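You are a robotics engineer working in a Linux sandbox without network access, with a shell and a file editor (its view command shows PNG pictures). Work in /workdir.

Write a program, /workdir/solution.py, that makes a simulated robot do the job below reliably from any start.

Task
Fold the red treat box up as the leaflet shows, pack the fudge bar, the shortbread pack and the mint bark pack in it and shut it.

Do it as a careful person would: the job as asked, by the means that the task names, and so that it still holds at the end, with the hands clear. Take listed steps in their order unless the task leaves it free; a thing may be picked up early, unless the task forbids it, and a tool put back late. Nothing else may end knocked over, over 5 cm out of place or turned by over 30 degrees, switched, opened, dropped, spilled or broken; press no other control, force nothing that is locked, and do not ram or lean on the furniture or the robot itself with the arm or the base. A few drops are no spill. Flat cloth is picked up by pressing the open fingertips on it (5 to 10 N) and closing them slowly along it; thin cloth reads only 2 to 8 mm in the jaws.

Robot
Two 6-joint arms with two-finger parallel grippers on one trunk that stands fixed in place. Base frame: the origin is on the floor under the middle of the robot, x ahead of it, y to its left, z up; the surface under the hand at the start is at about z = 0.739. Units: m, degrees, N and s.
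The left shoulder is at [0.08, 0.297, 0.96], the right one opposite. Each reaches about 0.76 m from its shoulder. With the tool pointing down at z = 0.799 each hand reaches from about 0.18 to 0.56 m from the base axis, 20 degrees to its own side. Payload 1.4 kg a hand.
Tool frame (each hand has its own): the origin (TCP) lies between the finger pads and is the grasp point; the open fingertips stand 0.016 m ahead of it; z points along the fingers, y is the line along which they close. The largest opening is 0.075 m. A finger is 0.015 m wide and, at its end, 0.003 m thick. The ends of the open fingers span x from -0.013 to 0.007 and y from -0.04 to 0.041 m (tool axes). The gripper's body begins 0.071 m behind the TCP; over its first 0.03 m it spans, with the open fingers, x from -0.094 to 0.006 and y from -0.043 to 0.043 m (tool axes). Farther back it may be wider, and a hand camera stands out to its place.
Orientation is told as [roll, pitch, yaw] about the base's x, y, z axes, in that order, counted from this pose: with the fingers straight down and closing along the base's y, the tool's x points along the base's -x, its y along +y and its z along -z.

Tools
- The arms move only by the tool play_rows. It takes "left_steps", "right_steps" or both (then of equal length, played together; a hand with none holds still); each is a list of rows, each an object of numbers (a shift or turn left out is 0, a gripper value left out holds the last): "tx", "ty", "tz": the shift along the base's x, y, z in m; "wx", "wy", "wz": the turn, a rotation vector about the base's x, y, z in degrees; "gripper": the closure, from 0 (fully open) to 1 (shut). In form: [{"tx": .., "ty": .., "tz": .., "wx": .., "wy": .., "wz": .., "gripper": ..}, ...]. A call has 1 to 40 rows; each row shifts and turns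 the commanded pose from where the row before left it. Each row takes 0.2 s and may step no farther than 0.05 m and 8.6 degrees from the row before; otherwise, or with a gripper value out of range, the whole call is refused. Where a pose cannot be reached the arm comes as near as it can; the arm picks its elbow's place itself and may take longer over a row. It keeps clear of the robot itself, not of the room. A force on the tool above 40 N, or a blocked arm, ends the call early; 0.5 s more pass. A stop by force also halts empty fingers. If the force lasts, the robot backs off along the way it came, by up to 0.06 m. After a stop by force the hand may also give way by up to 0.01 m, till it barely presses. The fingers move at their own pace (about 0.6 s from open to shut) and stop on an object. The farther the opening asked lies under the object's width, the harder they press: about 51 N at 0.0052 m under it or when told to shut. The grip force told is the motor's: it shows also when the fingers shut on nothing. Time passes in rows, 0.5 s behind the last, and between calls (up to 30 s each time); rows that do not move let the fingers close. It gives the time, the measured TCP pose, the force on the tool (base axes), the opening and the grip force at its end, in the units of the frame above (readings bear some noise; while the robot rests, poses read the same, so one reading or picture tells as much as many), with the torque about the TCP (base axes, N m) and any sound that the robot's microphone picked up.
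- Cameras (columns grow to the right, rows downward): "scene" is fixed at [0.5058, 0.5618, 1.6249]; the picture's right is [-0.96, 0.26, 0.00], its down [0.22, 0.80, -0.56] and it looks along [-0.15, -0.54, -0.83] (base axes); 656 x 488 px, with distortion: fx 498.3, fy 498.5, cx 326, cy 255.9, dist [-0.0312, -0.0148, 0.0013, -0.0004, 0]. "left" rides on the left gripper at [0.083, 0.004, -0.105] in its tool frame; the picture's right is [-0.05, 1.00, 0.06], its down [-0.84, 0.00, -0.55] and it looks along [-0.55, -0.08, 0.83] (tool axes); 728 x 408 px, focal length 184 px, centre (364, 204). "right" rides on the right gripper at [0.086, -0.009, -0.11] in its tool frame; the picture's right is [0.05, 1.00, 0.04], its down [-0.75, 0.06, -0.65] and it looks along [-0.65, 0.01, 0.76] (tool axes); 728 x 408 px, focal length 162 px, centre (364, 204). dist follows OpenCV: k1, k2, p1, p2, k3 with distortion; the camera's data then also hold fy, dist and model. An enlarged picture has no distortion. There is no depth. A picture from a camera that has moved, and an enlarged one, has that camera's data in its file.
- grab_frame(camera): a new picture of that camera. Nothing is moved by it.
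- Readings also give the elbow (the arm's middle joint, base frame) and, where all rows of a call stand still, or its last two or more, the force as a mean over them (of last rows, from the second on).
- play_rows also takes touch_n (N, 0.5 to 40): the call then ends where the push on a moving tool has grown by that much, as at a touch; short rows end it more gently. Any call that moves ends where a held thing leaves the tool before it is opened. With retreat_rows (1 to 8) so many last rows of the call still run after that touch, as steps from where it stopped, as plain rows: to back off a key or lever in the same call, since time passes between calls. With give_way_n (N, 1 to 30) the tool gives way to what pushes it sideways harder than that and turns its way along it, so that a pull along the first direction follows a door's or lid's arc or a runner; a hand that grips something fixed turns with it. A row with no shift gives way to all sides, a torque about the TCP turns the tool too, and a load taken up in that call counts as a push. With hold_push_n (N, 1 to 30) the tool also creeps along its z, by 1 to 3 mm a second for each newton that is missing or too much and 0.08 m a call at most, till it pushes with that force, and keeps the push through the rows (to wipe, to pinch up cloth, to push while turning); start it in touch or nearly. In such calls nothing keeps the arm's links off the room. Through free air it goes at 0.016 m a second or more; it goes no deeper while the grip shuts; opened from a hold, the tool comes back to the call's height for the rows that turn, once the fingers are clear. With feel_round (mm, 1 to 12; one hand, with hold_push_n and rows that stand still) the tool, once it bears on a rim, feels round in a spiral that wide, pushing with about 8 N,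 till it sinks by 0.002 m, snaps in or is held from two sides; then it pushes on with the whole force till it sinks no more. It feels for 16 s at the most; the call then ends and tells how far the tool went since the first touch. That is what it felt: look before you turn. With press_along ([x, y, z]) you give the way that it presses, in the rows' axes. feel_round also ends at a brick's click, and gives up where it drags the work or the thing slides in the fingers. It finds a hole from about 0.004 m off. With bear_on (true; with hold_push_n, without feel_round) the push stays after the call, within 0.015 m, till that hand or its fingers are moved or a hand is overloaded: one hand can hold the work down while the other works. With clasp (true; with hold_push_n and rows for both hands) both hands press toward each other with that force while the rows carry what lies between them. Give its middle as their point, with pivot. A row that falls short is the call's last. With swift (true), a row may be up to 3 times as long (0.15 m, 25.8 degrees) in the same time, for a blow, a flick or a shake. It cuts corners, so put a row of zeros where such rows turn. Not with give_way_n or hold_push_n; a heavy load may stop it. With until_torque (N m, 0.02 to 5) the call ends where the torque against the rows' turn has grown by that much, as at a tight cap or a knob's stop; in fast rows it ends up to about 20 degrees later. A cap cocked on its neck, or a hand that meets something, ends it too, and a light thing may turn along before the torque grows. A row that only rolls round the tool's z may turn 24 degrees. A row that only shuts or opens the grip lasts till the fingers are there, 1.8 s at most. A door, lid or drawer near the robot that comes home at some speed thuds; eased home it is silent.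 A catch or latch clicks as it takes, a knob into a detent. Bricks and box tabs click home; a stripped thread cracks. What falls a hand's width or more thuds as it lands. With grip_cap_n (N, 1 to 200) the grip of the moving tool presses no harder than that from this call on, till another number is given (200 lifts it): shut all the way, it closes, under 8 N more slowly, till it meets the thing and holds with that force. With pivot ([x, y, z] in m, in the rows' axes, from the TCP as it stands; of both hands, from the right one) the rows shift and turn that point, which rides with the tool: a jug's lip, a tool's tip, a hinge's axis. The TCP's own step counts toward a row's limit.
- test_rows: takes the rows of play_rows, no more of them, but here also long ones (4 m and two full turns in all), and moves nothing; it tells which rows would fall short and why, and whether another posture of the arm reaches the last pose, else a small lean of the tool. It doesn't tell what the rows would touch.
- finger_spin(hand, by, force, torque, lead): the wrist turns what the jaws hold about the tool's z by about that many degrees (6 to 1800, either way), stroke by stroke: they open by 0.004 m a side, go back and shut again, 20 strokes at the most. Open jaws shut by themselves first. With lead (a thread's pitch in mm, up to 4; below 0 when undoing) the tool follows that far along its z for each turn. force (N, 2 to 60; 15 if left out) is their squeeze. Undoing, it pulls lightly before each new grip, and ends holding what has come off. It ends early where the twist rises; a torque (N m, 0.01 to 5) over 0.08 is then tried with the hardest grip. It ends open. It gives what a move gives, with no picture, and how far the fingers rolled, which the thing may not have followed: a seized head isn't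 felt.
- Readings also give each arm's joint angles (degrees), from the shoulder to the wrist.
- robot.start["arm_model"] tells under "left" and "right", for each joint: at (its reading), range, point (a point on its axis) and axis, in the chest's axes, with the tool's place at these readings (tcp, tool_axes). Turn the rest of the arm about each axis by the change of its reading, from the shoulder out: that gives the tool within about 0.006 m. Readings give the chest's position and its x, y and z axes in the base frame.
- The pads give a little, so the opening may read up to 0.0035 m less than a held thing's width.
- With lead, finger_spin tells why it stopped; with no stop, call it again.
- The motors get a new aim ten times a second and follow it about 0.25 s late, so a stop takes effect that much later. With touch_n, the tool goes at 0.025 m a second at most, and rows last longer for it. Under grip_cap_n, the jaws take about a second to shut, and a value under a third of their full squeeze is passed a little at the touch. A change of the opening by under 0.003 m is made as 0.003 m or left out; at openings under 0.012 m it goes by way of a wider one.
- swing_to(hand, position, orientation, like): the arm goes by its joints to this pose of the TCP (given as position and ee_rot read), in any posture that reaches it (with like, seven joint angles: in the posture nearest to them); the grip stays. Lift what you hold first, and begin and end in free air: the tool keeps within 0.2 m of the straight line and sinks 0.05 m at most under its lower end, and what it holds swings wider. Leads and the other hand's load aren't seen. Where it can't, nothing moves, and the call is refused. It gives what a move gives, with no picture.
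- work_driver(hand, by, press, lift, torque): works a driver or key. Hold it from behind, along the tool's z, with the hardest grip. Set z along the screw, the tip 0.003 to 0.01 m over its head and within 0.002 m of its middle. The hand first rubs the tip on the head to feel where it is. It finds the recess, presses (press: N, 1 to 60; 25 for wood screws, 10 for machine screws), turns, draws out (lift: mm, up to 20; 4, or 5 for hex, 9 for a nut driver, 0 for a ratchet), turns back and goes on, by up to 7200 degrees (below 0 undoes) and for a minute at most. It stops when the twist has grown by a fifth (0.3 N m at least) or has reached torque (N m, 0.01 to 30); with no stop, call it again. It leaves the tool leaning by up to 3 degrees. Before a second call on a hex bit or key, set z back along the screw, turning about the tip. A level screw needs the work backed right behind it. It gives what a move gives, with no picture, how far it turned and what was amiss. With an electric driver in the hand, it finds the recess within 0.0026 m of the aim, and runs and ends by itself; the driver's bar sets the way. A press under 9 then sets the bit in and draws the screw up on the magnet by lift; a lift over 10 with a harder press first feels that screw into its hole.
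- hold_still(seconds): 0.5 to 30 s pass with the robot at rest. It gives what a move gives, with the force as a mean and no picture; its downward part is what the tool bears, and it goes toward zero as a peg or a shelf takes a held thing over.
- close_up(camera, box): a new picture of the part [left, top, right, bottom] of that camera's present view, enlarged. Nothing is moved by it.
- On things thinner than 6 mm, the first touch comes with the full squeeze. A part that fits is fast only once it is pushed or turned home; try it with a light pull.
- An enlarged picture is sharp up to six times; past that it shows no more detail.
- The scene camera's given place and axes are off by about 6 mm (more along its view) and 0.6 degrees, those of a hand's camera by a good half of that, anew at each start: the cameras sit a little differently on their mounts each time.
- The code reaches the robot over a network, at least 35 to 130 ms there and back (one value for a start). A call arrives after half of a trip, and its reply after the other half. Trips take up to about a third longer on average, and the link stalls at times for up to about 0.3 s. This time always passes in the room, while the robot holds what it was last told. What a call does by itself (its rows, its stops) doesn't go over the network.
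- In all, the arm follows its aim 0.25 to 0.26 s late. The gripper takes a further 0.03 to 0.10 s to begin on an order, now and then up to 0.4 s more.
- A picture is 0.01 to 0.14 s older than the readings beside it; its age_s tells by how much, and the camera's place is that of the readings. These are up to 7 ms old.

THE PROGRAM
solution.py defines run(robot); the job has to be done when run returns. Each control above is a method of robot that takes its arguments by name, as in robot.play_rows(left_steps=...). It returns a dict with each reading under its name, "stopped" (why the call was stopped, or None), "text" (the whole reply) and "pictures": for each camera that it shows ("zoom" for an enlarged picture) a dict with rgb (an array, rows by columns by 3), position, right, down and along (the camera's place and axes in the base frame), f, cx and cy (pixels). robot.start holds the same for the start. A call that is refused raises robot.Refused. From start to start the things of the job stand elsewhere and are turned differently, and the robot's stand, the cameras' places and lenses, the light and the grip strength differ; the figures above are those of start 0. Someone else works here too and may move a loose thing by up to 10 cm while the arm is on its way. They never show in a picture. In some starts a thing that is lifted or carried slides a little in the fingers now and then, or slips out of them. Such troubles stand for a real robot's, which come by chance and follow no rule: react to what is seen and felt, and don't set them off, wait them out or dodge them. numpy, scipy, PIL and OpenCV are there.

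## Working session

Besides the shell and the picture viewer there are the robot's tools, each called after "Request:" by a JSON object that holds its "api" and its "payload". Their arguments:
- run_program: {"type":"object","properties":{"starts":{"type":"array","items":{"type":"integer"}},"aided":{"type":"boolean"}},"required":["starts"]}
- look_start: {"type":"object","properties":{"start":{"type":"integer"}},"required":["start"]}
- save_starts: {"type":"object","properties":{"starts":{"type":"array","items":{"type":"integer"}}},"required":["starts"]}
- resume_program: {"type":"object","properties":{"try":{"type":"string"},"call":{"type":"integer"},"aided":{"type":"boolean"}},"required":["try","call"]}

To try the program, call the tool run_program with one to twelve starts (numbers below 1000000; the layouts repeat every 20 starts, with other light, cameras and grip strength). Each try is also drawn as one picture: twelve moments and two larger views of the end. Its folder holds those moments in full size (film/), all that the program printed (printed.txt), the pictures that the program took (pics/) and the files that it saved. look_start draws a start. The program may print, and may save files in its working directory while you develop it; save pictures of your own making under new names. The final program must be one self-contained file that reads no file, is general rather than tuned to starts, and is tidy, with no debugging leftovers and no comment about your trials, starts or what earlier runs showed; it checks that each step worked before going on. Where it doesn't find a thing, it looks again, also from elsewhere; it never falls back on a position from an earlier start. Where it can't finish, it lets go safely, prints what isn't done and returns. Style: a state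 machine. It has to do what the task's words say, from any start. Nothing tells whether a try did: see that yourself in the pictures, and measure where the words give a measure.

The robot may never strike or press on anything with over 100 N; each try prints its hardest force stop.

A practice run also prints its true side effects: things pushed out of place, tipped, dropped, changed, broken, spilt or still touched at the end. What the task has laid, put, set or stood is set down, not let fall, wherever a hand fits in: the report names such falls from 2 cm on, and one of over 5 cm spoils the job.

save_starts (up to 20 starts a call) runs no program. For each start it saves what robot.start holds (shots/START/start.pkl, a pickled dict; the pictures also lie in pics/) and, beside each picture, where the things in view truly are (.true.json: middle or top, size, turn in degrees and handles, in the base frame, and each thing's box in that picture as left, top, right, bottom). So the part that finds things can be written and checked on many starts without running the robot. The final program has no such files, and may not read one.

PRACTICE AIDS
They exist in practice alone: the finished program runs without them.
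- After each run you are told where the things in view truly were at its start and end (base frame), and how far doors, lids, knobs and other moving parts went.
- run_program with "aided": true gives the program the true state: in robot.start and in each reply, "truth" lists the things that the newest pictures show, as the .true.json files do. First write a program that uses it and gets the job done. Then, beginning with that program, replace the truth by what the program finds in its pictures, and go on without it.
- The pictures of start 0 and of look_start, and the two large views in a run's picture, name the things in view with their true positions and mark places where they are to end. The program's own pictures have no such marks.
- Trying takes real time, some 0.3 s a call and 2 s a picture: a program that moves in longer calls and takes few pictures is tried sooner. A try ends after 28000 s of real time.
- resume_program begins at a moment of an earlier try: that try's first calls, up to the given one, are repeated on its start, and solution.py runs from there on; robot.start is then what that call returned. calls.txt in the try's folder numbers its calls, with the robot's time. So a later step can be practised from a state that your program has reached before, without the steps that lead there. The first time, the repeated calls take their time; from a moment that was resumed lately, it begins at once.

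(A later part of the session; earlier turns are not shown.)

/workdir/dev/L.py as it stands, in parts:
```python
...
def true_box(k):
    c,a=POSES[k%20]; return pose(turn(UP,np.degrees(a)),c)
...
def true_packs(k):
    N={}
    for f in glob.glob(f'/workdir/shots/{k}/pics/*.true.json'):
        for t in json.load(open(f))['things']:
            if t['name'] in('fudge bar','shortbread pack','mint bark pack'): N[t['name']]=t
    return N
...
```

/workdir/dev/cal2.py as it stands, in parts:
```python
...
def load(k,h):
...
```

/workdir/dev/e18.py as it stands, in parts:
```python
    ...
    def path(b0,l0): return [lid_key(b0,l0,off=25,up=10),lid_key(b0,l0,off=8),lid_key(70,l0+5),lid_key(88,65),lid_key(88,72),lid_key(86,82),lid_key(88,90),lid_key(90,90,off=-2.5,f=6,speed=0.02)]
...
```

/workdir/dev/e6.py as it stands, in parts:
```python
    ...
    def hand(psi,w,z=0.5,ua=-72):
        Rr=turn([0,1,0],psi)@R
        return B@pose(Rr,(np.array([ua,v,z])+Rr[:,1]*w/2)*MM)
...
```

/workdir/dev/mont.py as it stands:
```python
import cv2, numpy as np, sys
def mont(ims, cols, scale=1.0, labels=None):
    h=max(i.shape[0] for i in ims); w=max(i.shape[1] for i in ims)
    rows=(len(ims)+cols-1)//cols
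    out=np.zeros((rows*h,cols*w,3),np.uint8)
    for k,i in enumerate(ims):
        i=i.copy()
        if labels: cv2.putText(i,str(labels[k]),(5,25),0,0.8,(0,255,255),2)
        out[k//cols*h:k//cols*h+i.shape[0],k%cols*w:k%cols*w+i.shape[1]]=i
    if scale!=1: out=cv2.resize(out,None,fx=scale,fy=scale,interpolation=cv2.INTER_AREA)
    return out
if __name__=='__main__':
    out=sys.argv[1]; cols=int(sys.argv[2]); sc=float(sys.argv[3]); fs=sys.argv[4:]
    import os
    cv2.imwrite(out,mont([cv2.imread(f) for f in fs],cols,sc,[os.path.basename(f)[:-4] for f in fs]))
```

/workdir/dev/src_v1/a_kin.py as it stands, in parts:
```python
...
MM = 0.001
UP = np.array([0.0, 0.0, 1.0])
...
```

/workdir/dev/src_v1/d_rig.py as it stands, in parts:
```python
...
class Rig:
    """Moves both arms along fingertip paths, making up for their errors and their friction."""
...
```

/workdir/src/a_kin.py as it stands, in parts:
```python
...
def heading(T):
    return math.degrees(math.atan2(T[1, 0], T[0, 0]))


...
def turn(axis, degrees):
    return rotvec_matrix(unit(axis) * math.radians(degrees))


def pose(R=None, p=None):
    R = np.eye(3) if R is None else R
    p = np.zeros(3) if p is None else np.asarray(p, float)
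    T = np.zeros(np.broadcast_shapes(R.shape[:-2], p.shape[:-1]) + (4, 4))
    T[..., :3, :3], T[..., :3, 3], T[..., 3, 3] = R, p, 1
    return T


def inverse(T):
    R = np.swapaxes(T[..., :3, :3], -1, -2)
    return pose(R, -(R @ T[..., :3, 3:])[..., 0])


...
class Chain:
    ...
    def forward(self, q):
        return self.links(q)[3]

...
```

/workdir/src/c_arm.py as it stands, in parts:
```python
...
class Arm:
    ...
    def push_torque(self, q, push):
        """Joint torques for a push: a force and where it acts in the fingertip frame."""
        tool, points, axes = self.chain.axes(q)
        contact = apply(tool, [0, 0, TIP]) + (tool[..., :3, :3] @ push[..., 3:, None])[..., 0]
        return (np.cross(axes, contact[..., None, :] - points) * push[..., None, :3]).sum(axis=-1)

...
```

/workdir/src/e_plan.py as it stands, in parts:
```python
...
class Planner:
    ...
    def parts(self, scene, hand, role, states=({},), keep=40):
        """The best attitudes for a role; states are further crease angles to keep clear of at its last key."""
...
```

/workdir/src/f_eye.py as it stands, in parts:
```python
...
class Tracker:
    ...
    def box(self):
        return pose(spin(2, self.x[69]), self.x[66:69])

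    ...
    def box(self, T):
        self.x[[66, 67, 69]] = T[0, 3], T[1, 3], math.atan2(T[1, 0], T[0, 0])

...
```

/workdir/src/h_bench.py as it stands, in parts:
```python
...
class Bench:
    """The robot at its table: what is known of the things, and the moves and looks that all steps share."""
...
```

```bash
cd /workdir; echo ------; cat dev/tail0.py; echo ------; cat dev/L.py; echo ------; cat dev/x1.py; echo -----; cat dev/v4.py
```

```text
------

import pickle
OUT=open('out.txt','w')
def P(*a): print(' '.join(' '.join(str(x).split()) for x in a),file=OUT,flush=True)
def I(v): return '('+' '.join('%d'%round(k) for k in v)+')'
def run(robot):
    b=Bench(robot); T=b.tracker; D=[]
    def keep(S,fit):
        P([s.camera for s in S],[round(f.share,2) for f in T.fits]); D.extend((s.camera,s.rgb,s.pose,s.focal,s.centre,s.free,s.table,s.card,s.adapted,bool(fit)) for s in S)
    S=[Sight(c,p,T) for c,p in robot.start['pictures'].items()]; keep(S,T.observe(S,lost=True))
    order=sorted(HANDS,key=lambda h:-b.arms[h].reading[1,3]*b.arms[h].chain.side)
    for az,roll in ((60,-40),(15,0)):
        for h in order: b.travel(h,b.lookout(h,az,roll=roll),0)
        S=[b.shoot(c) for c in ('scene',)+HANDS]; keep(S,T.observe(S))
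    for h in HANDS:
        b.travel(h,b.lookout(h,-35,0.38,roll=-30)); S=[b.shoot('scene',rim_points(T.frames())),b.shoot(h)]; keep(S,T.observe(S)); b.travel(h,b.lookout(h,45))
    pickle.dump((T.box,D),open('survey.pkl','wb'))
------
import sys,glob,pickle,json
sys.path.insert(0,'/workdir/dev')
from mont import mont
for f in sorted(glob.glob('/workdir/src/*.py')): exec(compile(open(f).read(),f,'exec'))
np.set_printoptions(precision=2, suppress=True, linewidth=200)
POSES=pickle.load(open('/workdir/dev/poses.pkl','rb'))
def true_box(k):
    c,a=POSES[k%20]; return pose(turn(UP,np.degrees(a)),c)
def overlay(sight,frames,scale=1):
    im=np.ascontiguousarray(sight.rgb[...,::-1]).copy()
    px=np.stack(np.meshgrid(np.arange(im.shape[1]),np.arange(im.shape[0])),-1)
    m=cast(frames,sight.pose[:3,3],sight.rays(px)).astype(np.uint8)
    e=(m-cv2.erode(m,np.ones((3,3))))>0; e&=(px.sum(-1)%4<2)
    im[~sight.shows(px)]//=2; im[e]=(0,255,0); return im
def true_packs(k):
    N={}
    for f in glob.glob(f'/workdir/shots/{k}/pics/*.true.json'):
        for t in json.load(open(f))['things']:
            if t['name'] in('fudge bar','shortbread pack','mint bark pack'): N[t['name']]=t
    return N
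def start_sights(k):
    s=pickle.load(open(f'/workdir/shots/{k}/start.pkl','rb')); arms={h:Arm(h,s) for h in HANDS}; T=Tracker(arms,0.74); S=[Sight(c,p,T) for c,p in s['pictures'].items()]; T.observe(S,lost=True); return T,S
------

import pickle, json, collections, time
np.set_printoptions(precision=1, suppress=True, linewidth=200)
OUT=open('out.txt','w')
def P(*a): print(' '.join(' '.join(str(x).split()) for x in a),file=OUT,flush=True)
def I(v): return '('+' '.join('%d'%round(k) for k in v)+')'
TN={'front wall':'front','wall top':'top','inner wall':'inner','back wall':'back','lid':'lid','lid flap':'flap'}
for a_,s_ in (('right','+'),('left','-')):
    TN.update({a_+' side':'side'+s_,a_+' front ear':'front ear'+s_,a_+' back ear':'back ear'+s_,a_+' lid wing':'wing'+s_})
def tool(z,x=None,y=None):
    z=unit(z)
    if x is None: x=np.cross(y,z)
    x=unit(np.asarray(x,float)-z*(z@x)); return np.c_[x,np.cross(z,x),z]
def mm(*a): return np.array(a,float)*MM
class X:
    def __init__(s,robot):
        st=robot.start; s.robot=robot; s.angles=collections.defaultdict(float); s.box=None; s.tilt=0; s.packs={}; s.shown={}; s.keep={}
        if 'RES' in globals():
            robot.start=START0; s.rig=Rig(robot); robot.start=st
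            s.rig.reply=r=robot.hold_still(seconds=0.5); D=pickle.loads(RES); s.angles.update(D['angles']); s.box=D['box']; s.keep=D['keep']; s.packs=D['packs']
            for h,a in s.rig.arms.items(): a.read(r); a.commanded,a.aim,a.jaws,a.push=D[h]; a.push=np.r_[a.push[:3],0,a.push[3],0] if len(a.push)==4 else a.push
        else: s.rig=Rig(robot)
        for h in HANDS: s.rig.arms[h].errors=np.array(CAL[h][0])
        s.sc=View(START0['pictures']['scene']); s.take(st); s.n=0; s.arms=s.rig.arms
        s.table=Block(pose(None,[0.5,0,0.7385-0.1]),np.array([1,1,0.1])); s.planner=Planner(s.arms,s)
    def obstacles(s): return [Block(pose(turn(UP,2),[0.72,0.13,0.87]),mm(70,190,140))]+[Block(T,mm(51,21,10)) for T in s.packs.values() if np.abs((inverse(s.box)@T)[:2,3]).max()>0.085]
    def take(s,r):
        T={t['name']:t for t in r.get('truth',[])}; s.seen=[]
        for n,t in T.items():
            if n[14:] in TN: s.angles[TN[n[14:]]]=t['now']; s.seen.append(TN[n[14:]])
            if n in('fudge bar','shortbread pack','mint bark pack'): s.packs[n]=pose(turn(UP,t['yaw']),t['centre'])
        if 'red treat box' in T:
            t=T['red treat box']; s.box=pose(turn(UP,t['yaw']),t['centre']); s.tilt=t['tilt']
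            K={'front wall':(0,-91.6),'back wall':(0,91.6),'left side':(-86.5,0),'right side':(86.5,0)}
            if abs(s.angles['back'])<2 and s.angles['flap']<50: K['lid']=(0,140.7)
            if abs(s.angles['back'])<2 and s.angles['flap']<50: K.update({'lid flap':(0,313.8),'left lid wing':(-82.1,227.6),'right lid wing':(82.1,227.6)})
            K={k:v for k,v in K.items() if 'red treat box '+k in T}
            if len(K)>=2:
                A=np.array([(0,0)]+list(K.values()))*MM; Bq=np.array([t['centre'][:2]]+[T['red treat box '+k]['pivot'][:2] for k in K])
                a0=A-A.mean(0);b0=Bq-Bq.mean(0); R=turn(UP,np.degrees(np.arctan2((a0[:,0]*b0[:,1]-a0[:,1]*b0[:,0]).sum(),(a0*b0).sum())))
                s.box=pose(R,np.r_[Bq.mean(0)-R[:2,:2]@A.mean(0),0.74])
            s.box[2,3]=0.74
    def say(s,tag,hands=(),full=False):
        s.take(s.rig.reply); B=s.box
        o=[f"{tag}"]
        for h in hands:
            a=s.rig.arms[h]; o+=[h[0].upper()+I(apply(inverse(B),a.tip_pose()[:3,3])*1000),'e'+I(B[:3,:3].T@gap(a.tip_pose(a.aim),a.tip_pose())[:3]*1000),'F'+I(B[:3,:3].T@a.force)]+['o%.1f/%.0fN'%(a.opening*1000,s.rig.reply[h+'_gripper_force'])]*int(0.001<a.opening<0.073)
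        o+=['box'+I(np.r_[B[:2,3]*1000,np.degrees(np.arctan2(B[1,0],B[0,0]))])]+[f'tilt{s.tilt}']*(s.tilt!=0)
        for k,v in s.angles.items():
            if abs(v-s.shown.get(k,0))>1.4 or (full and abs(v)>1): o.append(f"{k}={v:.0f}"+('' if k in s.seen else '?')); s.shown[k]=v
        P(*o)
    def travel(s,h,T,opening):
        q,room=s.arms[h].joints_for(T)
        if room<0: raise Trouble('no IK %s'%np.degrees(q))
        s.rig.swing(h,s.planner.route(h,q,opening),opening)
    def park(s,h): s.travel(h,pose(turn([0,1,0],-20)@TOOL_DOWN,[0.27,0.50,0.93] if h=='left' else [0.39,-0.45,0.95]),s.arms[h].jaws)
    def reach(s,part,key=None):
        st=(key or part.role.keys[0]).stop(s.box,part.attitude); s.travel(part.hand,st.pose,st.opening)
    def do(s,part,*keys,tag=None,settle=0,box=None,**kw):
        s.rig.move({part.hand:[k.stop(s.box if box is None else box,part.attitude) for k in keys]},**kw)
        if settle: s.rig.settle(part.hand,tries=settle)
        if DRY: s.angles.update(keys[-1].angles)
        if tag is not None: s.say(tag,[part.hand])
    def duet(s,w,h=None,hands=HANDS,quiet=False,together=False):
        t=time.time(); s.planner.why=[]
        try: r=s.planner.duet(w,h,together) if h else [s.planner.solo(w,hands)]
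        except Trouble:
            for y in s.planner.why[-10:]: P('plan why',*y)
            raise
        if quiet: return r
        P('plan %.1fs'%(time.time()-t),*[f'{p.hand} at{I(p.role.keys[-1].at)} z{I(p.attitude[:,2]*100)} x{I(p.attitude[:,0]*100)} {p.merit:.1f};' for p in r]); return r
    def snap(s,name,cam='scene',p=(0,0,20),size=0.3):
        if cam=='scene':
            Pw=apply(s.box,mm(*p)); c=s.sc.project(Pw); h=size*s.sc.focal[0]/np.linalg.norm(Pw-s.sc.pose[:3,3])/2
            r=s.robot.close_up(camera='scene',box=[float(x) for x in (max(0,c[0]-h*1.34),max(0,c[1]-h),min(656,c[0]+h*1.34),min(488,c[1]+h))]); pic=r['pictures']['zoom']
        else: r=s.robot.grab_frame(camera=cam); pic=r['pictures'][cam]
        s.take(r); s.n+=1
        cv2.imwrite(f's{s.n:02d}_{name}.png',pic['rgb'][...,::-1])
        pickle.dump((cam,pic,s.box,dict(s.angles),s.seen,{h:(a.q,a.opening) for h,a in s.rig.arms.items()}),open(f's{s.n:02d}_{name}.pkl','wb'))
    def mark(s,name):
        pickle.dump({'t':s.rig.reply['time'],'angles':dict(s.angles),'box':s.box,'keep':s.keep,'packs':s.packs,**{h:(a.commanded,a.aim,a.jaws,a.push) for h,a in s.rig.arms.items()}},open(f'mark_{name}.pkl','wb'))
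DRY=False
def run(robot):
    x=X(robot)
    try: main(x)
    except Trouble as e:
        P('TROUBLE',e)
        if DRY: raise
        x.say('at',HANDS,True); x.snap('trouble')
    pickle.dump(LOG,open('log.pkl','wb'))
-----
import sys,time; sys.path.insert(0,'dev')
from L import *
ims=[]
def draw(room,sc):
    ev,feet=map_room.debug; im=np.dstack([np.clip(ev*100+110,0,255)]*3).astype(np.uint8); G=Room.cells(0)
    im[feet]=np.stack([0*room.heights,room.heights*800,0*room.heights+255],-1)[feet]; im[np.abs(room.inset(G))<0.006]=(0,255,0)
    for p in np.r_[rim_points(panel_frames(sc.box,sc.angles)),[apply(T,[d,0,0]) for T in sc.packs.values() for d in np.arange(-.05,.051,.01)]]:
        i,j=((p[:2]-Room.CORNER)/Room.CELL).round().astype(int); im[min(i,114),min(j,209)]=(255,0,0)
    return im[::-1,::-1]
if __name__=='__main__':
  for k in range(40):
    T,S=start_sights(k); o=[]; packs={}; t=time.time(); TP=true_packs(k)
    for n in PACK_HUES:
        M,sc=find_pack(n,S,apply(T.box,[0,.075,-.0015]),0.62,0.004); packs[n]=M
        if n in TP:
            R=T.box@inverse(true_box(k))@pose(turn(UP,TP[n]['yaw']),TP[n]['centre']); e=np.linalg.norm((M-R)[:2,3])*1000; da=(heading(M)-heading(R)+90)%180-90
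            o.append('%.2f'%sc+('(%.0fmm %.0f)'%(e,da) if e>9 or abs(da)>5 else ''))
        else: o.append('%.2f?'%sc)
    t1=time.time(); sc=Scene(T.box,T.angles,packs,None); room=map_room(S,sc); ims.append(draw(room,sc))
    print(k,'%.2f:'%max(f.share for f in T.fits),*o,end=' | ')
  print(t1-t,time.time()-t1); cv2.imwrite('dev/a.png',mont(ims,7,1,list(range(40))))
```

```bash
cd /workdir && cat > dev/mock.py <<'EOF'
"""offline rehearsal: python3 dev/mock.py [-v] starts..."""
import sys,time,traceback; sys.path.insert(0,'/workdir/dev')
import L
from L import *
V='-v' in sys.argv
def I(v): return '('+' '.join('%d'%round(k) for k in v)+')'
L.I=I; L.P=lambda *a: print(*a) if V else None
class Robot:
    class Refused(Exception): pass
    def __init__(s,k): s.start=pickle.load(open(f'/workdir/shots/{k}/start.pkl','rb'))
class W: pass
def send(self,rows,carrying=False,**o):
    W.rows+=len(rows); W.calls+=1+len(rows)//40
    for h,(T,op) in rows[-1].items():
        a=self.arms[h]; a.commanded=T; a.q=a.aim+a.push_torque(a.aim,a.push)*a.ERROR_MEAN[12:18]; a.reading=a.chain.forward(a.q)
        a.opening=op if op>0 else 0.041 if W.job.agenda and isinstance(W.job.agenda[0],Carry) and (o.get('grip_cap_n')==5 or h in W.job.bench.carried) else 0.003
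    self.clicks+=1
Rig.send=send; Rig.anchor=lambda s,h:None
class F:
    def shows(s,c): return True
def look(self,hands,doubts=(),whole=False,**o): W.pics+=1+len(hands); return F(),[]
Bench.look=look
def spot(self,name,hand,near,reach=0.14):
    W.pics+=2
    if reach<0.1:
        r=W.job.parts[0].role; k=r.keys[6]; W.packs[name]=self.tracker.box@pose(k.turned@r.stroke,np.r_[k.at[:2],10]*MM)
    self.packs[name]=W.packs[name]; return True
Bench.spot_pack=spot
def seek(self,name):
    W.out.append('SEEK'); self.packs[name]=W.packs[name]
Bench.seek_pack=seek
def tag(s): return type(s).__name__[:5]+':'+''.join(w[0] for w in getattr(s,'name','').split())+(s.name[-1] if getattr(s,'name',' ')[-1] in '+-' else '')
def boxs(T): return I(np.r_[T[:2,3]*1000,heading(T)])
def one(k):
    t0=time.time(); W.rows=W.calls=W.pics=0; W.out=o=[]; job=W.job=Job(Robot(k)); b=job.bench; state=job.survey; last=None; slow=0
    while state:
        n=state.__name__; t=time.time()
        try:
            if n=='act':
                s=tag(job.agenda[0]); m='%s%d'%(job.parts[0].hand[0].upper(),-sum(p.merit for p in job.parts))
                if s!=last: o.append(s+m)
                elif not o[-1].endswith(m): o[-1]+=','+m
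                last=s
            b.planner.why=[]
            state=state()
            if n=='survey':
                W.packs={nm:b.tracker.box@inverse(true_box(k))@pose(turn(UP,t['yaw']),t['centre']) for nm,t in true_packs(k).items()}
                for nm in b.packs:
                    if nm not in W.packs or np.linalg.norm((b.packs[nm]-W.packs[nm])[:2,3])<0.02: W.packs[nm]=b.packs[nm]
                b.packs.update(W.packs); o.append(boxs(b.tracker.box))
            if n=='plan' and state!=job.act and V: print('why',tag(job.agenda[0]),b.planner.why[-8:])
            if n=='rearrange':
                o.append('[RE '+' '.join(tag(s)+(boxs(s.goal) if isinstance(s,Drag) else '') for s in job.agenda if isinstance(s,(Drag,SetAside)))+' %ds]'%(time.time()-t))
                if V: print(getattr(rearrangement,'debug',None))
        except Trouble as e:
            o.append(f'!{n}:{e}!'); state=None if n=='leave' else job.recover
            if V: traceback.print_exc(limit=-3)
            if sum(x[0]=='!' for x in o)>2: break
    print(k,'OK' if job.agenda==[] else 'FAIL','%ds r%d c%d p%d'%(time.time()-t0,W.rows,W.calls,W.pics),*o,flush=True)
    return job
if __name__=='__main__':
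    for k in sys.argv[1:]:
        if k[0]!='-': one(int(k))
EOF
export OMP_NUM_THREADS=1 OPENBLAS_NUM_THREADS=1; timeout 500 python3 dev/mock.py 1 2>&1 | tail -20 | cut -c1-1200
```

```text
Cannot ease the inner wall off the table: no hand can reach it.
Not done: ease the inner wall off the table; raise the front wall and roll the inner wall over; fold a back ear in; fold a back ear in; fold a lid wing up; fold a lid wing up; fold the lid flap up; crease the back wall; raise the back wall; pack the mint bark pack; pack the shortbread pack; pack the fudge bar; shut the lid
1 FAIL 57s r1239 c124 p76 (359 36 -179) Fold:s-L0 [RE SetAs:sp Drag:(385 0 -173) 31s] SetAs:spL0 Drag:R0 Fold:s+L0,L1 Ear:fe+L1 Ear:fe-L0 [RE  6s] [RE  6s] [RE  6s]
```

```bash
cd /workdir && export OMP_NUM_THREADS=1 OPENBLAS_NUM_THREADS=1; timeout 500 python3 dev/mock.py -v 1 2>&1 | head -6 | cut -c1-900; cat dev/p1.py
```

```text
why Fold:s+ [('left', '(66 28 2)', '(4 0 4 4 4)', '(33 -3 14 199 274)'), ('right', '(66 28 2)', '(4 0 4 4 4)', '(32 -2 14 185 275)'), ('left', '(66 -28 2)', '(4 0 4 4 4)', '(38 -5 14 185 275)'), ('right', '(66 -28 2)', '(4 0 4 4 4)', '(24 -1 14 184 272)'), ('left', '(66 55 2)', '(4 0 4 4 4)', '(29 -2 14 210 274)'), ('right', '(66 55 2)', '(4 0 4 4 4)', '(35 -2 14 186 275)'), ('left', '(66 -55 2)', '(4 0 4 4 4)', '(40 -5 14 184 275)'), ('right', '(66 -55 2)', '(0 1 1 1 1)', '(-29 0 10 106 163)')]
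[(0, 0, 0), (3, -9, 2), (3, -8, 2), (3, -9, 2), (3, -10, 2), (3, -9, 2), (3, -9, 2), (3, -9, 3), (3, -8, 2), (3, -9, 2), (3, -11, 3), (3, -10, 2), (3, -9, 2), (3, -9, 3), (3, -10, 2), (3, -8, 2), (3, -8, 2), (3, -8, 2), (3, -10, 2), (3, -10, 3), (3, -9, 3), (3, -9, 2), (3, -8, 2), (3, -7, 2), (3, -10, 2), (3, -9, 2), (3, -10, 2), (3, -10, 3), (3, -11, 2), (3, -8, 2), (3, -10, 3), (3, -9, 2), (3, -10, 3), (3, -9, 2), (3, -14, 2), (3, -10, 2), (3, -8, 2), (3, -10, 3), (3, -9, 2), (3, -10, 2), (3, -13, 2)]
why Fold:i [('left', '(0 -125 2)', '(2 2 0 2 2)', '(24 73 -9 58 114)'), ('right', '(0 -125 2)', '(1 0 0 1 1)', '(2 -1 -3 67 153)'), ('left', '(20 -125 2)', '(2 2 0 2 2)', '(26 54 -7 61 133)'), ('right', '(20 -125 2)', '(2 1 3 3 3)', '(15 0 12 72 183)'), ('left', '(-20 -125 2)', '(3 3 0 3 3)', '(34 54 -8 62 117)'), ('right', '(-20 -125 2)', '(1 0 0 1 1)', '(21 -11 -3 66 153)')]
[(0, 0, 0), (0, -3, 1), (0, -3, 1), (0, -3, 1), (0, -3, 1), (0, -3, 1), (0, -3, 1), (0, -5, 2), (0, -3, 1), (0, -3, 1), (0, -5, 2), (0, -3, 1), (0, -3, 1), (0, -5, 2), (0, -3, 1), (0, -3, 1), (0, -3, 1), (0, -3, 1), (0, -3, 1), (0, -5, 2), (0, -5, 2), (0, -5, 2), (0, -3, 1), (0, -3, 1), (0, -3, 1), (0, -3, 1), (0, -3, 1), (0, -5, 2), (0, -3, 1), (0, -5, 2), (0, -5, 2), (0, -5, 2), (0, -5, 2), (0, -5, 2), (0, -3, 1), (0, -3, 1), (0, -5, 2), (0, -5, 2), (0, -5, 2), (0, -5, 2), (0, -3, 1)]
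why Fold:i [('left', '(0 -125 2)', '(2 2 0 2 2)', '(24 73 -9 58 114)'), ('right', '(0 -125 2)', '(1 0 0 1 1)', '(2 -1 -3 67 153)'), ('left', '(20 -125 2)', '(2 2 0 2 2)', '(26 54 -7 61 133)'), ('right', '(20 -125 2)', '(2 1 3 3 3)', '(15 0 12 72 183)'), ('left', '(-20 -125 2)', '(3 3 0 3 3)', '(34 54 -8 62 117)'), ('right', '(-20 -125 2)', '(1 0 0 1 1)', '(21 -11 -3 66 153)')]
[(0, 0, 0), (0, -3, 1), (0, -3, 1), (0, -3, 1), (0, -3, 1), (0, -3, 1), (0, -3, 1), (0, -5, 2), (0, -3, 1), (0, -3, 1), (0, -5, 2), (0, -3, 1), (0, -3, 1), (0, -5, 2), (0, -3, 1), (0, -3, 1), (0, -3, 1), (0, -3, 1), (0, -3, 1), (0, -5, 2), (0, -5, 2), (0, -5, 2), (0, -3, 1), (0, -3, 1), (0, -3, 1), (0, -3, 1), (0, -3, 1), (0, -5, 2), (0, -3, 1), (0, -5, 2), (0, -5, 2), (0, -5, 2), (0, -5, 2), (0, -5, 2), (0, -3, 1), (0, -3, 1), (0, -5, 2), (0, -5, 2), (0, -5, 2), (0, -5, 2), (0, -3, 1)]

def crease(u,v,out): return pose(turn(UP,out),[u,v,0])
def cs(a): return math.cos(math.radians(a)),math.sin(math.radians(a))
HOLD=attitudes((0,15,30,42))
def holds(points,force=22):
    return [Role([Key((u,v,75)),Key((u,v,10)),Key((u,v,2),force=(0,0,-force),speed=0.02)],HOLD,c+3*(1+HOLD[:,2,2])) for u,v,c in points]
def hold(x,part):
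    k=part.role.keys; x.reach(part); x.do(part,k[1],k[2]._replace(force=(0,0,-3)),k[2],tag='hold')
def unhold(x,part):
    k=part.role.keys; x.do(part,k[2]._replace(force=(0,0,0)),k[1],k[0])
MARGIN=2.5; PIN=3
def fold_round(x,name,C,L,a0,top,T=36,dmax=99):
    Rc=C[:3,:3]; out=Rc[:,0]; d=d0=min(69-L*cs(a0)[0]-1.5*cs(a0)[1],L+1,dmax); flat=a0<7; t0=-3 if flat else -1
    Pr,Pin=(22,5) if flat else (22,PIN); slip=np.zeros(3); B=x.box.copy()
    def key(z,f=(0,0),tilt=t0,th=a0,speed=0.04,w=75,sq=0):
        return Key(apply(C,[-d0,0,z])+slip,w,Rc@[f[0],0,f[1]],turn(-Rc[:,1],tilt),out,{name:th},speed,sq)
    def ends(d):
        t=min(top,86+T) if d*cs(T)[1]<17 else min(top,T+math.degrees(math.acos(-min(1,(d*cs(T)[0]-2)/L))))
        return t,(d*cs(t)[1]+3)/cs(t-T)[1] if t>90+T else d*cs(T)[0]+L*cs(t-T)[0]+1.5
    def strut(t,sq=0):
        h=L*cs(a0-t0)[1]-d*cs(t0)[1]; ph=min(math.degrees(math.asin(min(1,(h+d*cs(t)[1])/L))),max(70,a0))
        return key(1.5,(-Pin,-Pr),t,t+ph,0.02,min(75,d*cs(t)[0]+L*cs(ph)[0]+1.5*cs(ph)[1]),sq)
    top1,w_end=ends(d)
    down=[key(62,tilt=5),key(8,speed=0.08),key(-1,speed=0.02),key(1.5,(0,-Pr)),key(1.5,(-Pin,-Pr))]
    R=np.array([tool([0,0,-1],y=sg*out)@turn([0,1,0],-l) for sg in (1,-1) for l in (0,10,20,30)])
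    work,=x.duet([Role([down[0],down[-1],strut(T),key(1.5,(-4,-Pr),T,top1,w=w_end)],R,np.tile([0,0.5,1.5,4],2),(name,'inner','top'))],quiet=a0>2)
    arm=x.arms[work.hand]; log=[]
    def inner(B=B):
        M=inverse(B)@arm.tip_pose(); return (M[:3,3]-M[:3,1]*np.sign(M[:3,1]@out)*arm.opening/2)/MM*[1,1,0]
    def tilt(): M=inverse(B)@arm.tip_pose(); return math.degrees(math.asin(M[2,1]*np.sign(M[:3,1]@out)))
    def note():
        x.take(x.rig.reply); log.append('%.0f/%.0f:%.0f t%.0f d%.0f b%.0f'%(arm.opening/MM,x.rig.reply[work.hand+'_gripper_force'],x.angles[name]+x.angles['top']*(name=='inner'),tilt(),(C[:3,3]-inner(x.box))@out,(inverse(B)@x.box)[:3,3]@out/MM))
    x.reach(work); x.do(work,down[1],settle=2); p0=inner()
    try:
        log.append('%.0f'%((C[:3,3]-inner())@out)); x.do(work,*down[2:4],box=B); p0=inner(); log[-1]+=',%.0f'%((C[:3,3]-p0)@out)
        x.do(work,strut(t0,12)._replace(force=down[3].force),grip_cap_n=12 if flat else 4,rest=4 if flat else 7,box=B)
        if flat:
            x.do(work,strut(t0,12),box=B); note()
            ks=[strut(t,12) for t in np.linspace(t0,T,10)]; dt=(T-t0)/9; secs=np.array([dt/12+j.opening-k.opening for j,k in zip(ks,ks[1:])]); secs=np.maximum(1,np.floor(secs/secs.sum()*43))*0.2
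            x.do(work,*[k._replace(speed=math.radians(dt)*0.12/s_) for k,s_ in zip(ks[1:],secs)],box=B); note()
        else:
            note()
            if not DRY: d=(C[:3,3]-inner())@out if a0>35 else d+arm.opening/MM+1.5-strut(t0).opening
            arm.jaws=arm.opening; p2=inner()
            x.do(work,*[strut(t,MARGIN) for t in np.linspace(t0,T,7)[1:]],box=B,grip_cap_n=200); note()
            last=1; d1=d; p1=inner(); top1,w_end=ends(d)
            while (w_end+2)*MM<arm.opening<last-0.002 and arm.opening/MM<(d-(inner()-p2)@out)*cs(T)[0]+L*cs(50)[0]:
                slip=inner()-p1; last=arm.opening; top1,w_end=ends(d1-slip@out)
                w=max(last/MM-12,w_end); x.do(work,key(1.5,(-Pin-1,-Pr),T,top1,w=w,sq=1),rest=3,box=B,grip_cap_n=18); note()
    except Trouble as e: log.append('STOP')
    slip=inner()-p0; t=min(T,tilt())
    w=arm.opening/MM; x.do(work,key(1.5,(0,-14),t,w=w),key(1.5,(0,-14),8,speed=0.04),key(1.5,tilt=8),key(62,tilt=8,speed=0.08),grip_cap_n=200,box=B)
    x.say(f'd{d0:.0f}>{d:.0f} w{w_end:.0f} '+' | '.join(log))
    if DRY: x.angles[name]=min(0.64*(top-18),a0*2+18)
    return work.hand
def fold(x,name,C,L,goal=90,enough=None,**k):
    for i in range(5):
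        a=x.angles[name]+x.angles['top']*(name=='inner')
        if a>(enough or goal-5): break
        h=fold_round(x,name,C,L,a,min(goal/0.64+24,172),**k)
    x.park(h)
PUSH=attitudes((0,12,24,36))
def drag(x,goal,name='side-',v=60):
    D=inverse(x.box)@pose(turn(UP,goal[2]),[goal[0],goal[1],x.box[2,3]]); B=x.box.copy()
    F=panel_poses(x.angles)[name]; sg=1 if name[-1]=='+' else -1
    def key(s,r,w,lift=0,speed=0.06):
        T=blend(np.eye(4),D,s); return Key(apply(T@F,mm(sg*(86.5+r),v,0))/MM+UP*lift,w,turned=T[:3,:3],speed=speed)
    k=[key(0,75,30),key(0,28,30),key(0,28,0),key(0,28,0,3),key(0.5,28,0,3),key(1,28,0,3),key(1,28,0),key(1,28,30),key(1,75,30)]
    R=np.array([F[:3,:3]@tool([-sg,0,0],y=[0,0,s_])@turn([0,1,0],l) for s_ in (1,-1) for l in (0,15,-15,30,-30)])
    work,=x.duet([Role([k[0],k[1],k[5],k[-1]],R,np.tile([0,1,1,3,3],2),tuple(PANELS))])
    x.reach(work); x.do(work,k[1],settle=1); x.do(work,k[2],grip_cap_n=200,rest=2,tag='grip'); x.do(work,*k[3:7],box=B,tag='dragged'); x.do(work,*k[7:],box=B,tag='free')
    if DRY: x.box=B@D; x.robot.start['truth'].clear()
    x.park(work.hand)
```

```bash
cd /workdir && tail -n 20 dev/e10.py dev/e12.py dev/e13.py dev/e15.py dev/e16.py dev/e17.py dev/e18.py dev/e19.py | grep -v '^$' | cut -c1-260; cat dev/p2.py | cut -c1-260
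```

```text
==> dev/e10.py <==
def main(x):
    for h in HANDS: x.park(h)
    fold(x,'side-',crease(-86.5,0,180),49,goal=94,enough=88)
    x.mark('far')
    drag(x,(0.405,0.0,-180))
    fold(x,'side+',crease(86.5,-30,0),49,goal=94,enough=88,T=34)
    x.snap('end'); x.mark('sides')
==> dev/e12.py <==
def main(x):
    fold(x,'wing+',crease(82.2,240,0),40.6,goal=100,enough=88)
    fold(x,'wing-',crease(-82.2,240,180),40.6,goal=100,enough=88)
==> dev/e13.py <==
def main(x):
    front(x); x.snap('front',p=(0,-80,30),size=0.25); x.mark('front')
    ear(x,'back ear-'); ear(x,'back ear+'); x.mark('back')
    fold(x,'wing+',crease(82.2,240,0),40.6,goal=100,enough=88)
    fold(x,'wing-',crease(-82.2,240,180),40.6,goal=100,enough=88)
    fold(x,'flap',crease(0,313.8,90),40.2,goal=104,enough=94)
    x.snap('lid',p=(0,120,30),size=0.45); x.mark('lid'); x.say('end',full=True)
==> dev/e15.py <==
def main(x):
    raise_lid(x); x.mark('up'); shut(x); x.mark('shut')
==> dev/e16.py <==
def main(x):
    stand(x); x.mark('stand')
    for n,v in (('mint bark pack',54),('shortbread pack',3)): pack(x,n,v)
    x.mark('packed'); shut(x); x.mark('shut')
==> dev/e17.py <==
def main(x):
    lift(x); stand(x); x.mark('stand')
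    for n,v in (('mint bark pack',54),('shortbread pack',3)): pack(x,n,v)
    x.mark('packed'); shut(x); x.mark('shut')
==> dev/e18.py <==
def main(x):
    def path(b0,l0): return [lid_key(b0,l0,off=25,up=10),lid_key(b0,l0,off=8),lid_key(70,l0+5),lid_key(88,65),lid_key(88,72),lid_key(86,82),lid_key(88,90),lid_key(90,90,off=-2.5,f=6,speed=0.02)]
    k=path(52,53); work,=x.duet([Role(k,LIDR,LIDC,LIDT,60)]); x.reach(work)
    for wait in (0,0,0,0,10,0):
        x.do(work,*k[1:],rest=1,tag='down')
        for i in range(wait): x.robot.hold_still(seconds=30)
        x.do(work,*k[-2::-1],rest=3); x.say('up'); P(wait,x.angles['back'],x.angles['lid'])
==> dev/e19.py <==
def main(x):
    shut(x); x.mark('shut')

def grips(x,vs=(-60,0,60),sides='+-',lean=0):
    roles=[]
    for sd in sides:
        name='side'+sd; sg=int(sd+'1'); w=min(75,22+2*49*abs(cs(x.angles[name]+lean)[0]))
        R=np.array([tool([0,0,-1],y=[s_,0,0])@turn([0,1,0],l) for s_ in (1,-1) for l in (0,15,-15,30,-30,-45)])
        for v in vs:
            def key(r,w,f=0,l=lean): T=turn([0,sg,0],l); return Key([sg*86.5,v,0]+T[:,2]*r,w,(0,0,-f),T,angles={} if w else {name:90-l})
            roles.append(Role([key(75,w),key(24,w),key(24,0),key(24,0,12,0),key(24,0,12)],R,np.tile([0,0.5,0.5,2,2,4],2),(name,'front ear'+sd,'back ear'+sd),90))
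    return roles
def take(x,part):
    k=part.role.keys; x.reach(part); x.do(part,k[1],settle=2); B=x.box.copy(); x.do(part,k[2],grip_cap_n=200,rest=3); x.do(part,k[-1],box=B,tag='grip'); x.keep['hold']=(part.hand,k[0].stop(B,part.attitude).pose,k[0].opening*MM)
def let_go(x):
    h,T,w=x.keep['hold']; a=x.arms[h]; T=a.tip_pose(a.aim); x.rig.move({h:[Stop(T,0),Stop(T,0.03),Stop(pose(None,UP*0.05)@T,0.03)]},grip_cap_n=200); x.park(h)
def ear(x,name,top=155,F=1.5):
    su=int(name[-1]+'1'); sv=-1 if name[0]=='f' else 1; a0=x.angles[name]
    def key(a,up=0,now=None,speed=0.05,f=0):
        M=panel_poses({**x.angles,name:a})[name]; return Key(apply(M,mm(su*113,sv*128,-6))/MM+UP*up,force=M[:3,2]*f,angles={name:a if now is None else now},speed=speed)
    arc=[key(a,f=F*a/top) for a in np.linspace(a0,top,7)]; k=[key(a0-35,45,a0),key(a0-35,0,a0)]+arc+[key(115),key(85),key(68,0,90),key(68,45,90)]
    n=panel_poses({**x.angles,name:top})[name][:3,2]; o=overhang(PUSH,unit(n*[1,1,0])); ok=o<12
    work,hd=x.duet([Role(k[:2]+arc[3::3]+k[-1:],PUSH[ok],(4*(1+PUSH[:,2,2]))[ok],(name,))],grips(x,(-sv*70,-sv*40),name[-1],3))
    take(x,hd); x.reach(work); B=x.box.copy(); x.do(work,*k[1:9],rest=1,tag='top'); x.do(work,*k[9:],box=B); x.angles[name]=78; x.park(work.hand); let_go(x); x.say('rest')
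def wall_point(th,b,r,w=0): return apply(panel_poses({'front':th,'top':b/2,'inner':b/2})['inner'],mm(0,-147.5-r,w))/MM
def front(x):
    b0=x.angles['top']+x.angles['inner']; plans={}
    for sg in (1,-1):
        U=np.array([sg*50,0,0]); LEAN=22
        def key(p,t=-28,w=0,f=(0,0),th=0,b=0,speed=0.03,sq=0,l=0): return Key(p+U,w,(0,*f),turn([-1,0,0],t)@turn([0,-sg,0],l),(0,-1,0),{'front':th,'top':b/2,'inner':b/2},speed,sq)
        def at(v,z,**k): return key(np.array([0,v,z],float),**k)
        def face(th,b,r,**k): return key(wall_point(th,b,r,-4),th=th,b=b,**k)
        def span(b,r,v,t,f,l): p=wall_point(90,b,r,-3); return key(p,t,min(75,(p[1]-v)/cs(t)[0]),f,90,b,l=l)
        def palm(f,w=10,sq=0,z=52): return Key((sg*-69,-88.2,z),w,(0,0,-f),turn([0,-sg,0],LEAN),angles={'front':90,'top':90,'inner':90},speed=0.03,squeeze=sq,contact=(-94,0,-83))
        e=wall_point(0,b0,47,-1.5); down=[at(e[1]-25,e[2]+25,b=b0,t=-36),at(e[1]-10,0,b=b0,t=-36)]
        rise=[at(e[1]+8,0,t=-36,f=(2,0),b=b0),face(8,b0+12,32,t=-36,f=(2,1)),face(20,b0+24,30,t=-36,f=(2,1.5)),face(40,b0+20,28,t=-34,f=(1.5,0.7)),face(60,b0+18,28,t=-30,f=(1.5,0.3)),face(78,b0+18,28,f=(1.5,0))]
        b1=b0+20; over=[face(90,b1+5,28,f=(1,0),l=6),span(b1+12,28,-120,-28,(1,-1),12)]
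        roll=[span(65,28,-114,-28,(1,-3),18),span(90,29,-108,-26,(0.5,-4),LEAN),span(110,31,-102,-22,(0,-4),LEAN),span(130,32,-96,-14,(0,-3),LEAN),span(145,38,-94,-6,(-1,-4),LEAN),at(-69,10,t=0,w=25,f=(-1,-4),th=90,b=160,l=LEAN)]
        pinch=[palm(2,sq=10)]; press=[palm(25,sq=10),palm(25,12)]; free=[palm(0,12),palm(0,24),palm(0,24,z=115)._replace(speed=0.06)]
        role=Role([down[0],down[1],rise[-1],roll[1],roll[-1],press[0],free[-1]],np.array([tool([0,0,-1],x=[sg,0,0])]),0,('front','top','inner','front ear+','front ear-','side+','side-'),110)
        plans[id(role)]=role,down,rise,over,roll,pinch,press,free
    work,hd=x.duet([p[0] for p in plans.values()],grips(x,(75,45),min('+-',key=lambda s:x.angles['side'+s]),4))
    _,down,rise,over,roll,pinch,press,free=plans[id(work.role)]
    take(x,hd); x.reach(work); B=x.box.copy(); x.do(work,down[1],settle=2,tag='down')
    x.do(work,*rise[:3],box=B,tag='rise'); x.do(work,*rise[3:],box=B,tag='rise')
    x.do(hd,hd.role.keys[3],box=B,tag='upright')
    x.do(work,*over,box=B,tag='over')
    for k in roll: x.do(work,k,box=B,tag='roll')
    for i in range(3):
        x.do(work,*pinch,box=B,rest=3); x.snap('pinch',hd.hand); x.say('pinch',[work.hand])
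        x.do(work,*press,box=B,rest=3,tag='press')
        if 'click' in x.rig.reply['text']: break
    x.do(work,*free,box=B); x.angles.update(front=90,top=90,inner=90); x.park(work.hand); let_go(x); x.say('rest',full=True)
```

```bash
cd /workdir && grep -n "'inner'" dev/e*.py | cut -c1-250; grep -l "fold(x,'inner'" runs/*/*.py 2>/dev/null | tail -3; ls runs/05[4-6]*/; cat runs/055*/out.txt | cut -c1-250 | head -30
```

```text
runs/034_start1/solution.py
runs/038_start1/solution.py
runs/055_start1/solution.py
runs/054_start1/:
calls.txt
film
film.png
log.pkl
mark_far.pkl
mark_sides.pkl
out.txt
pics
printed.txt
s01_end.pkl
s01_end.png
solution.py

runs/055_start1/:
calls.txt
film
film.png
log.pkl
mark_ears.pkl
mark_front.pkl
out.txt
pics
printed.txt
s01_ears.pkl
s01_ears.png
s02_roll.pkl
s02_roll.png
s03_front.pkl
s03_front.png
solution.py

runs/056_start1/:
calls.txt
film
film.png
log.pkl
mark_front.pkl
out.txt
pics
printed.txt
s01_roll.pkl
s01_roll.png
s02_front.pkl
s02_front.png
solution.py
plan 0.0s right at(-64 97 75) z(-3 0 -100) x(0 100 0) -0.0;
grip R(-88 60 26) e(-2 -1 -2) F(6 3 1) o2.2/55N box(409 7 -180) tilt1 front ear+=-7? front ear-=-23 back ear+=-7 side+=80 side-=91 back ear-=-38
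dragged R(-88 60 24) e(4 0 -4) F(-7 -7 4) o2.2/55N box(384 -29 180) front ear-=-30
free R(-89 57 69) e(1 -3 -6) F(0 0 -3) o30.1/0N box(384 -30 180)
plan 0.0s left at(0 -125 2) z(-17 0 -98) x(98 0 -17) -0.7;
d19>19 w22 20,19 | 68/12:0 t-2 d21 b2 | 64/9:37 t25 d19 b2 box(384 -28 180) inner=6
d19>19 w22 19,18 | 67/7:6 t-2 d20 b1 | 62/8:43 t26 d18 b1 box(384 -26 180) inner=10
plan 0.2s left at(-52 -109 71) z(-51 29 -81) x(85 33 -42) -1.8; right at(-88 70 24) z(0 -26 -97) x(0 -97 26) -0.5;
grip R(-88 69 22) e(2 -2 -2) F(-2 0 14) o2.2/55N box(381 -26 -180) side-=87 back ear-=-1
top L(-70 -53 32) e(-5 2 5) F(6 -5 2) box(381 -27 -180) front ear-=163
rest box(381 -26 -180) front ear-=78? back ear-=-14
plan 0.2s left at(57 -109 77) z(0 41 -91) x(50 79 35) -0.3; right at(88 70 24) z(0 -26 -97) x(0 97 -26) -0.5;
grip R(87 69 24) e(0 -1 0) F(-1 0 16) o2.2/55N box(380 -26 -180) front ear-=84 side+=87
top L(75 -56 29) e(6 -1 -1) F(-5 1 -2) box(380 -26 -180) front ear+=171
rest box(380 -26 -180) front ear+=78?
plan 0.1s left at(0 -75 75) z(0 0 -100) x(100 0 0) -0.0; right at(91 75 23) z(0 0 -100) x(0 100 0) -5.3;
grip R(90 75 23) e(0 0 -1) F(0 -2 15) o2.2/55N box(379 -26 -180) front ear+=89 side+=78
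down L(-2 -203 0) e(-1 -1 0) F(3 -1 0) box(379 -26 -180)
rise L(1 -190 0) e(1 -6 0) F(-5 -7 -2) box(379 -26 -180)
rise L(1 -185 20) e(-1 -7 -2) F(1 -6 -2) box(380 -28 -180) top=6 front=4 inner=19
rise L(1 -172 42) e(-1 -6 -1) F(0 -6 -4) box(380 -28 -180) top=12 front=12 inner=28
rise L(2 -153 60) e(0 -5 -3) F(0 -3 -4) box(380 -28 -180) top=14 front=27 inner=30
rise L(2 -126 76) e(1 -1 -1) F(0 -3 -3) box(380 -28 -180) top=11 front=52 inner=25
rise L(3 -100 83) e(2 -1 0) F(7 -5 1) box(380 -28 -180) top=8 front=74 inner=22 front ear-=88
upright R(85 75 23) e(-1 1 -1) F(4 4 12) o2.2/56N box(380 -28 -180) side+=92
over L(2 -78 83) e(1 0 2) F(7 -5 2) box(380 -28 180) front=89 front ear-=89
over L(3 -69 78) e(1 1 4) F(6 -6 4) box(380 -28 180) top=14 front=90 inner=28
roll L(1 -69 67) e(-1 8 11) F(0 -1 11) o34.1/1N box(380 -28 180) top=26 inner=33
roll L(2 -66 67) e(0 10 28) F(0 -5 18) o41.8/0N box(380 -28 180) top=30 inner=27
roll L(1 -64 65) e(0 12 36) F(5 -7 19) o41.8/0N box(380 -28 180) top=38 inner=24 front ear-=91
```

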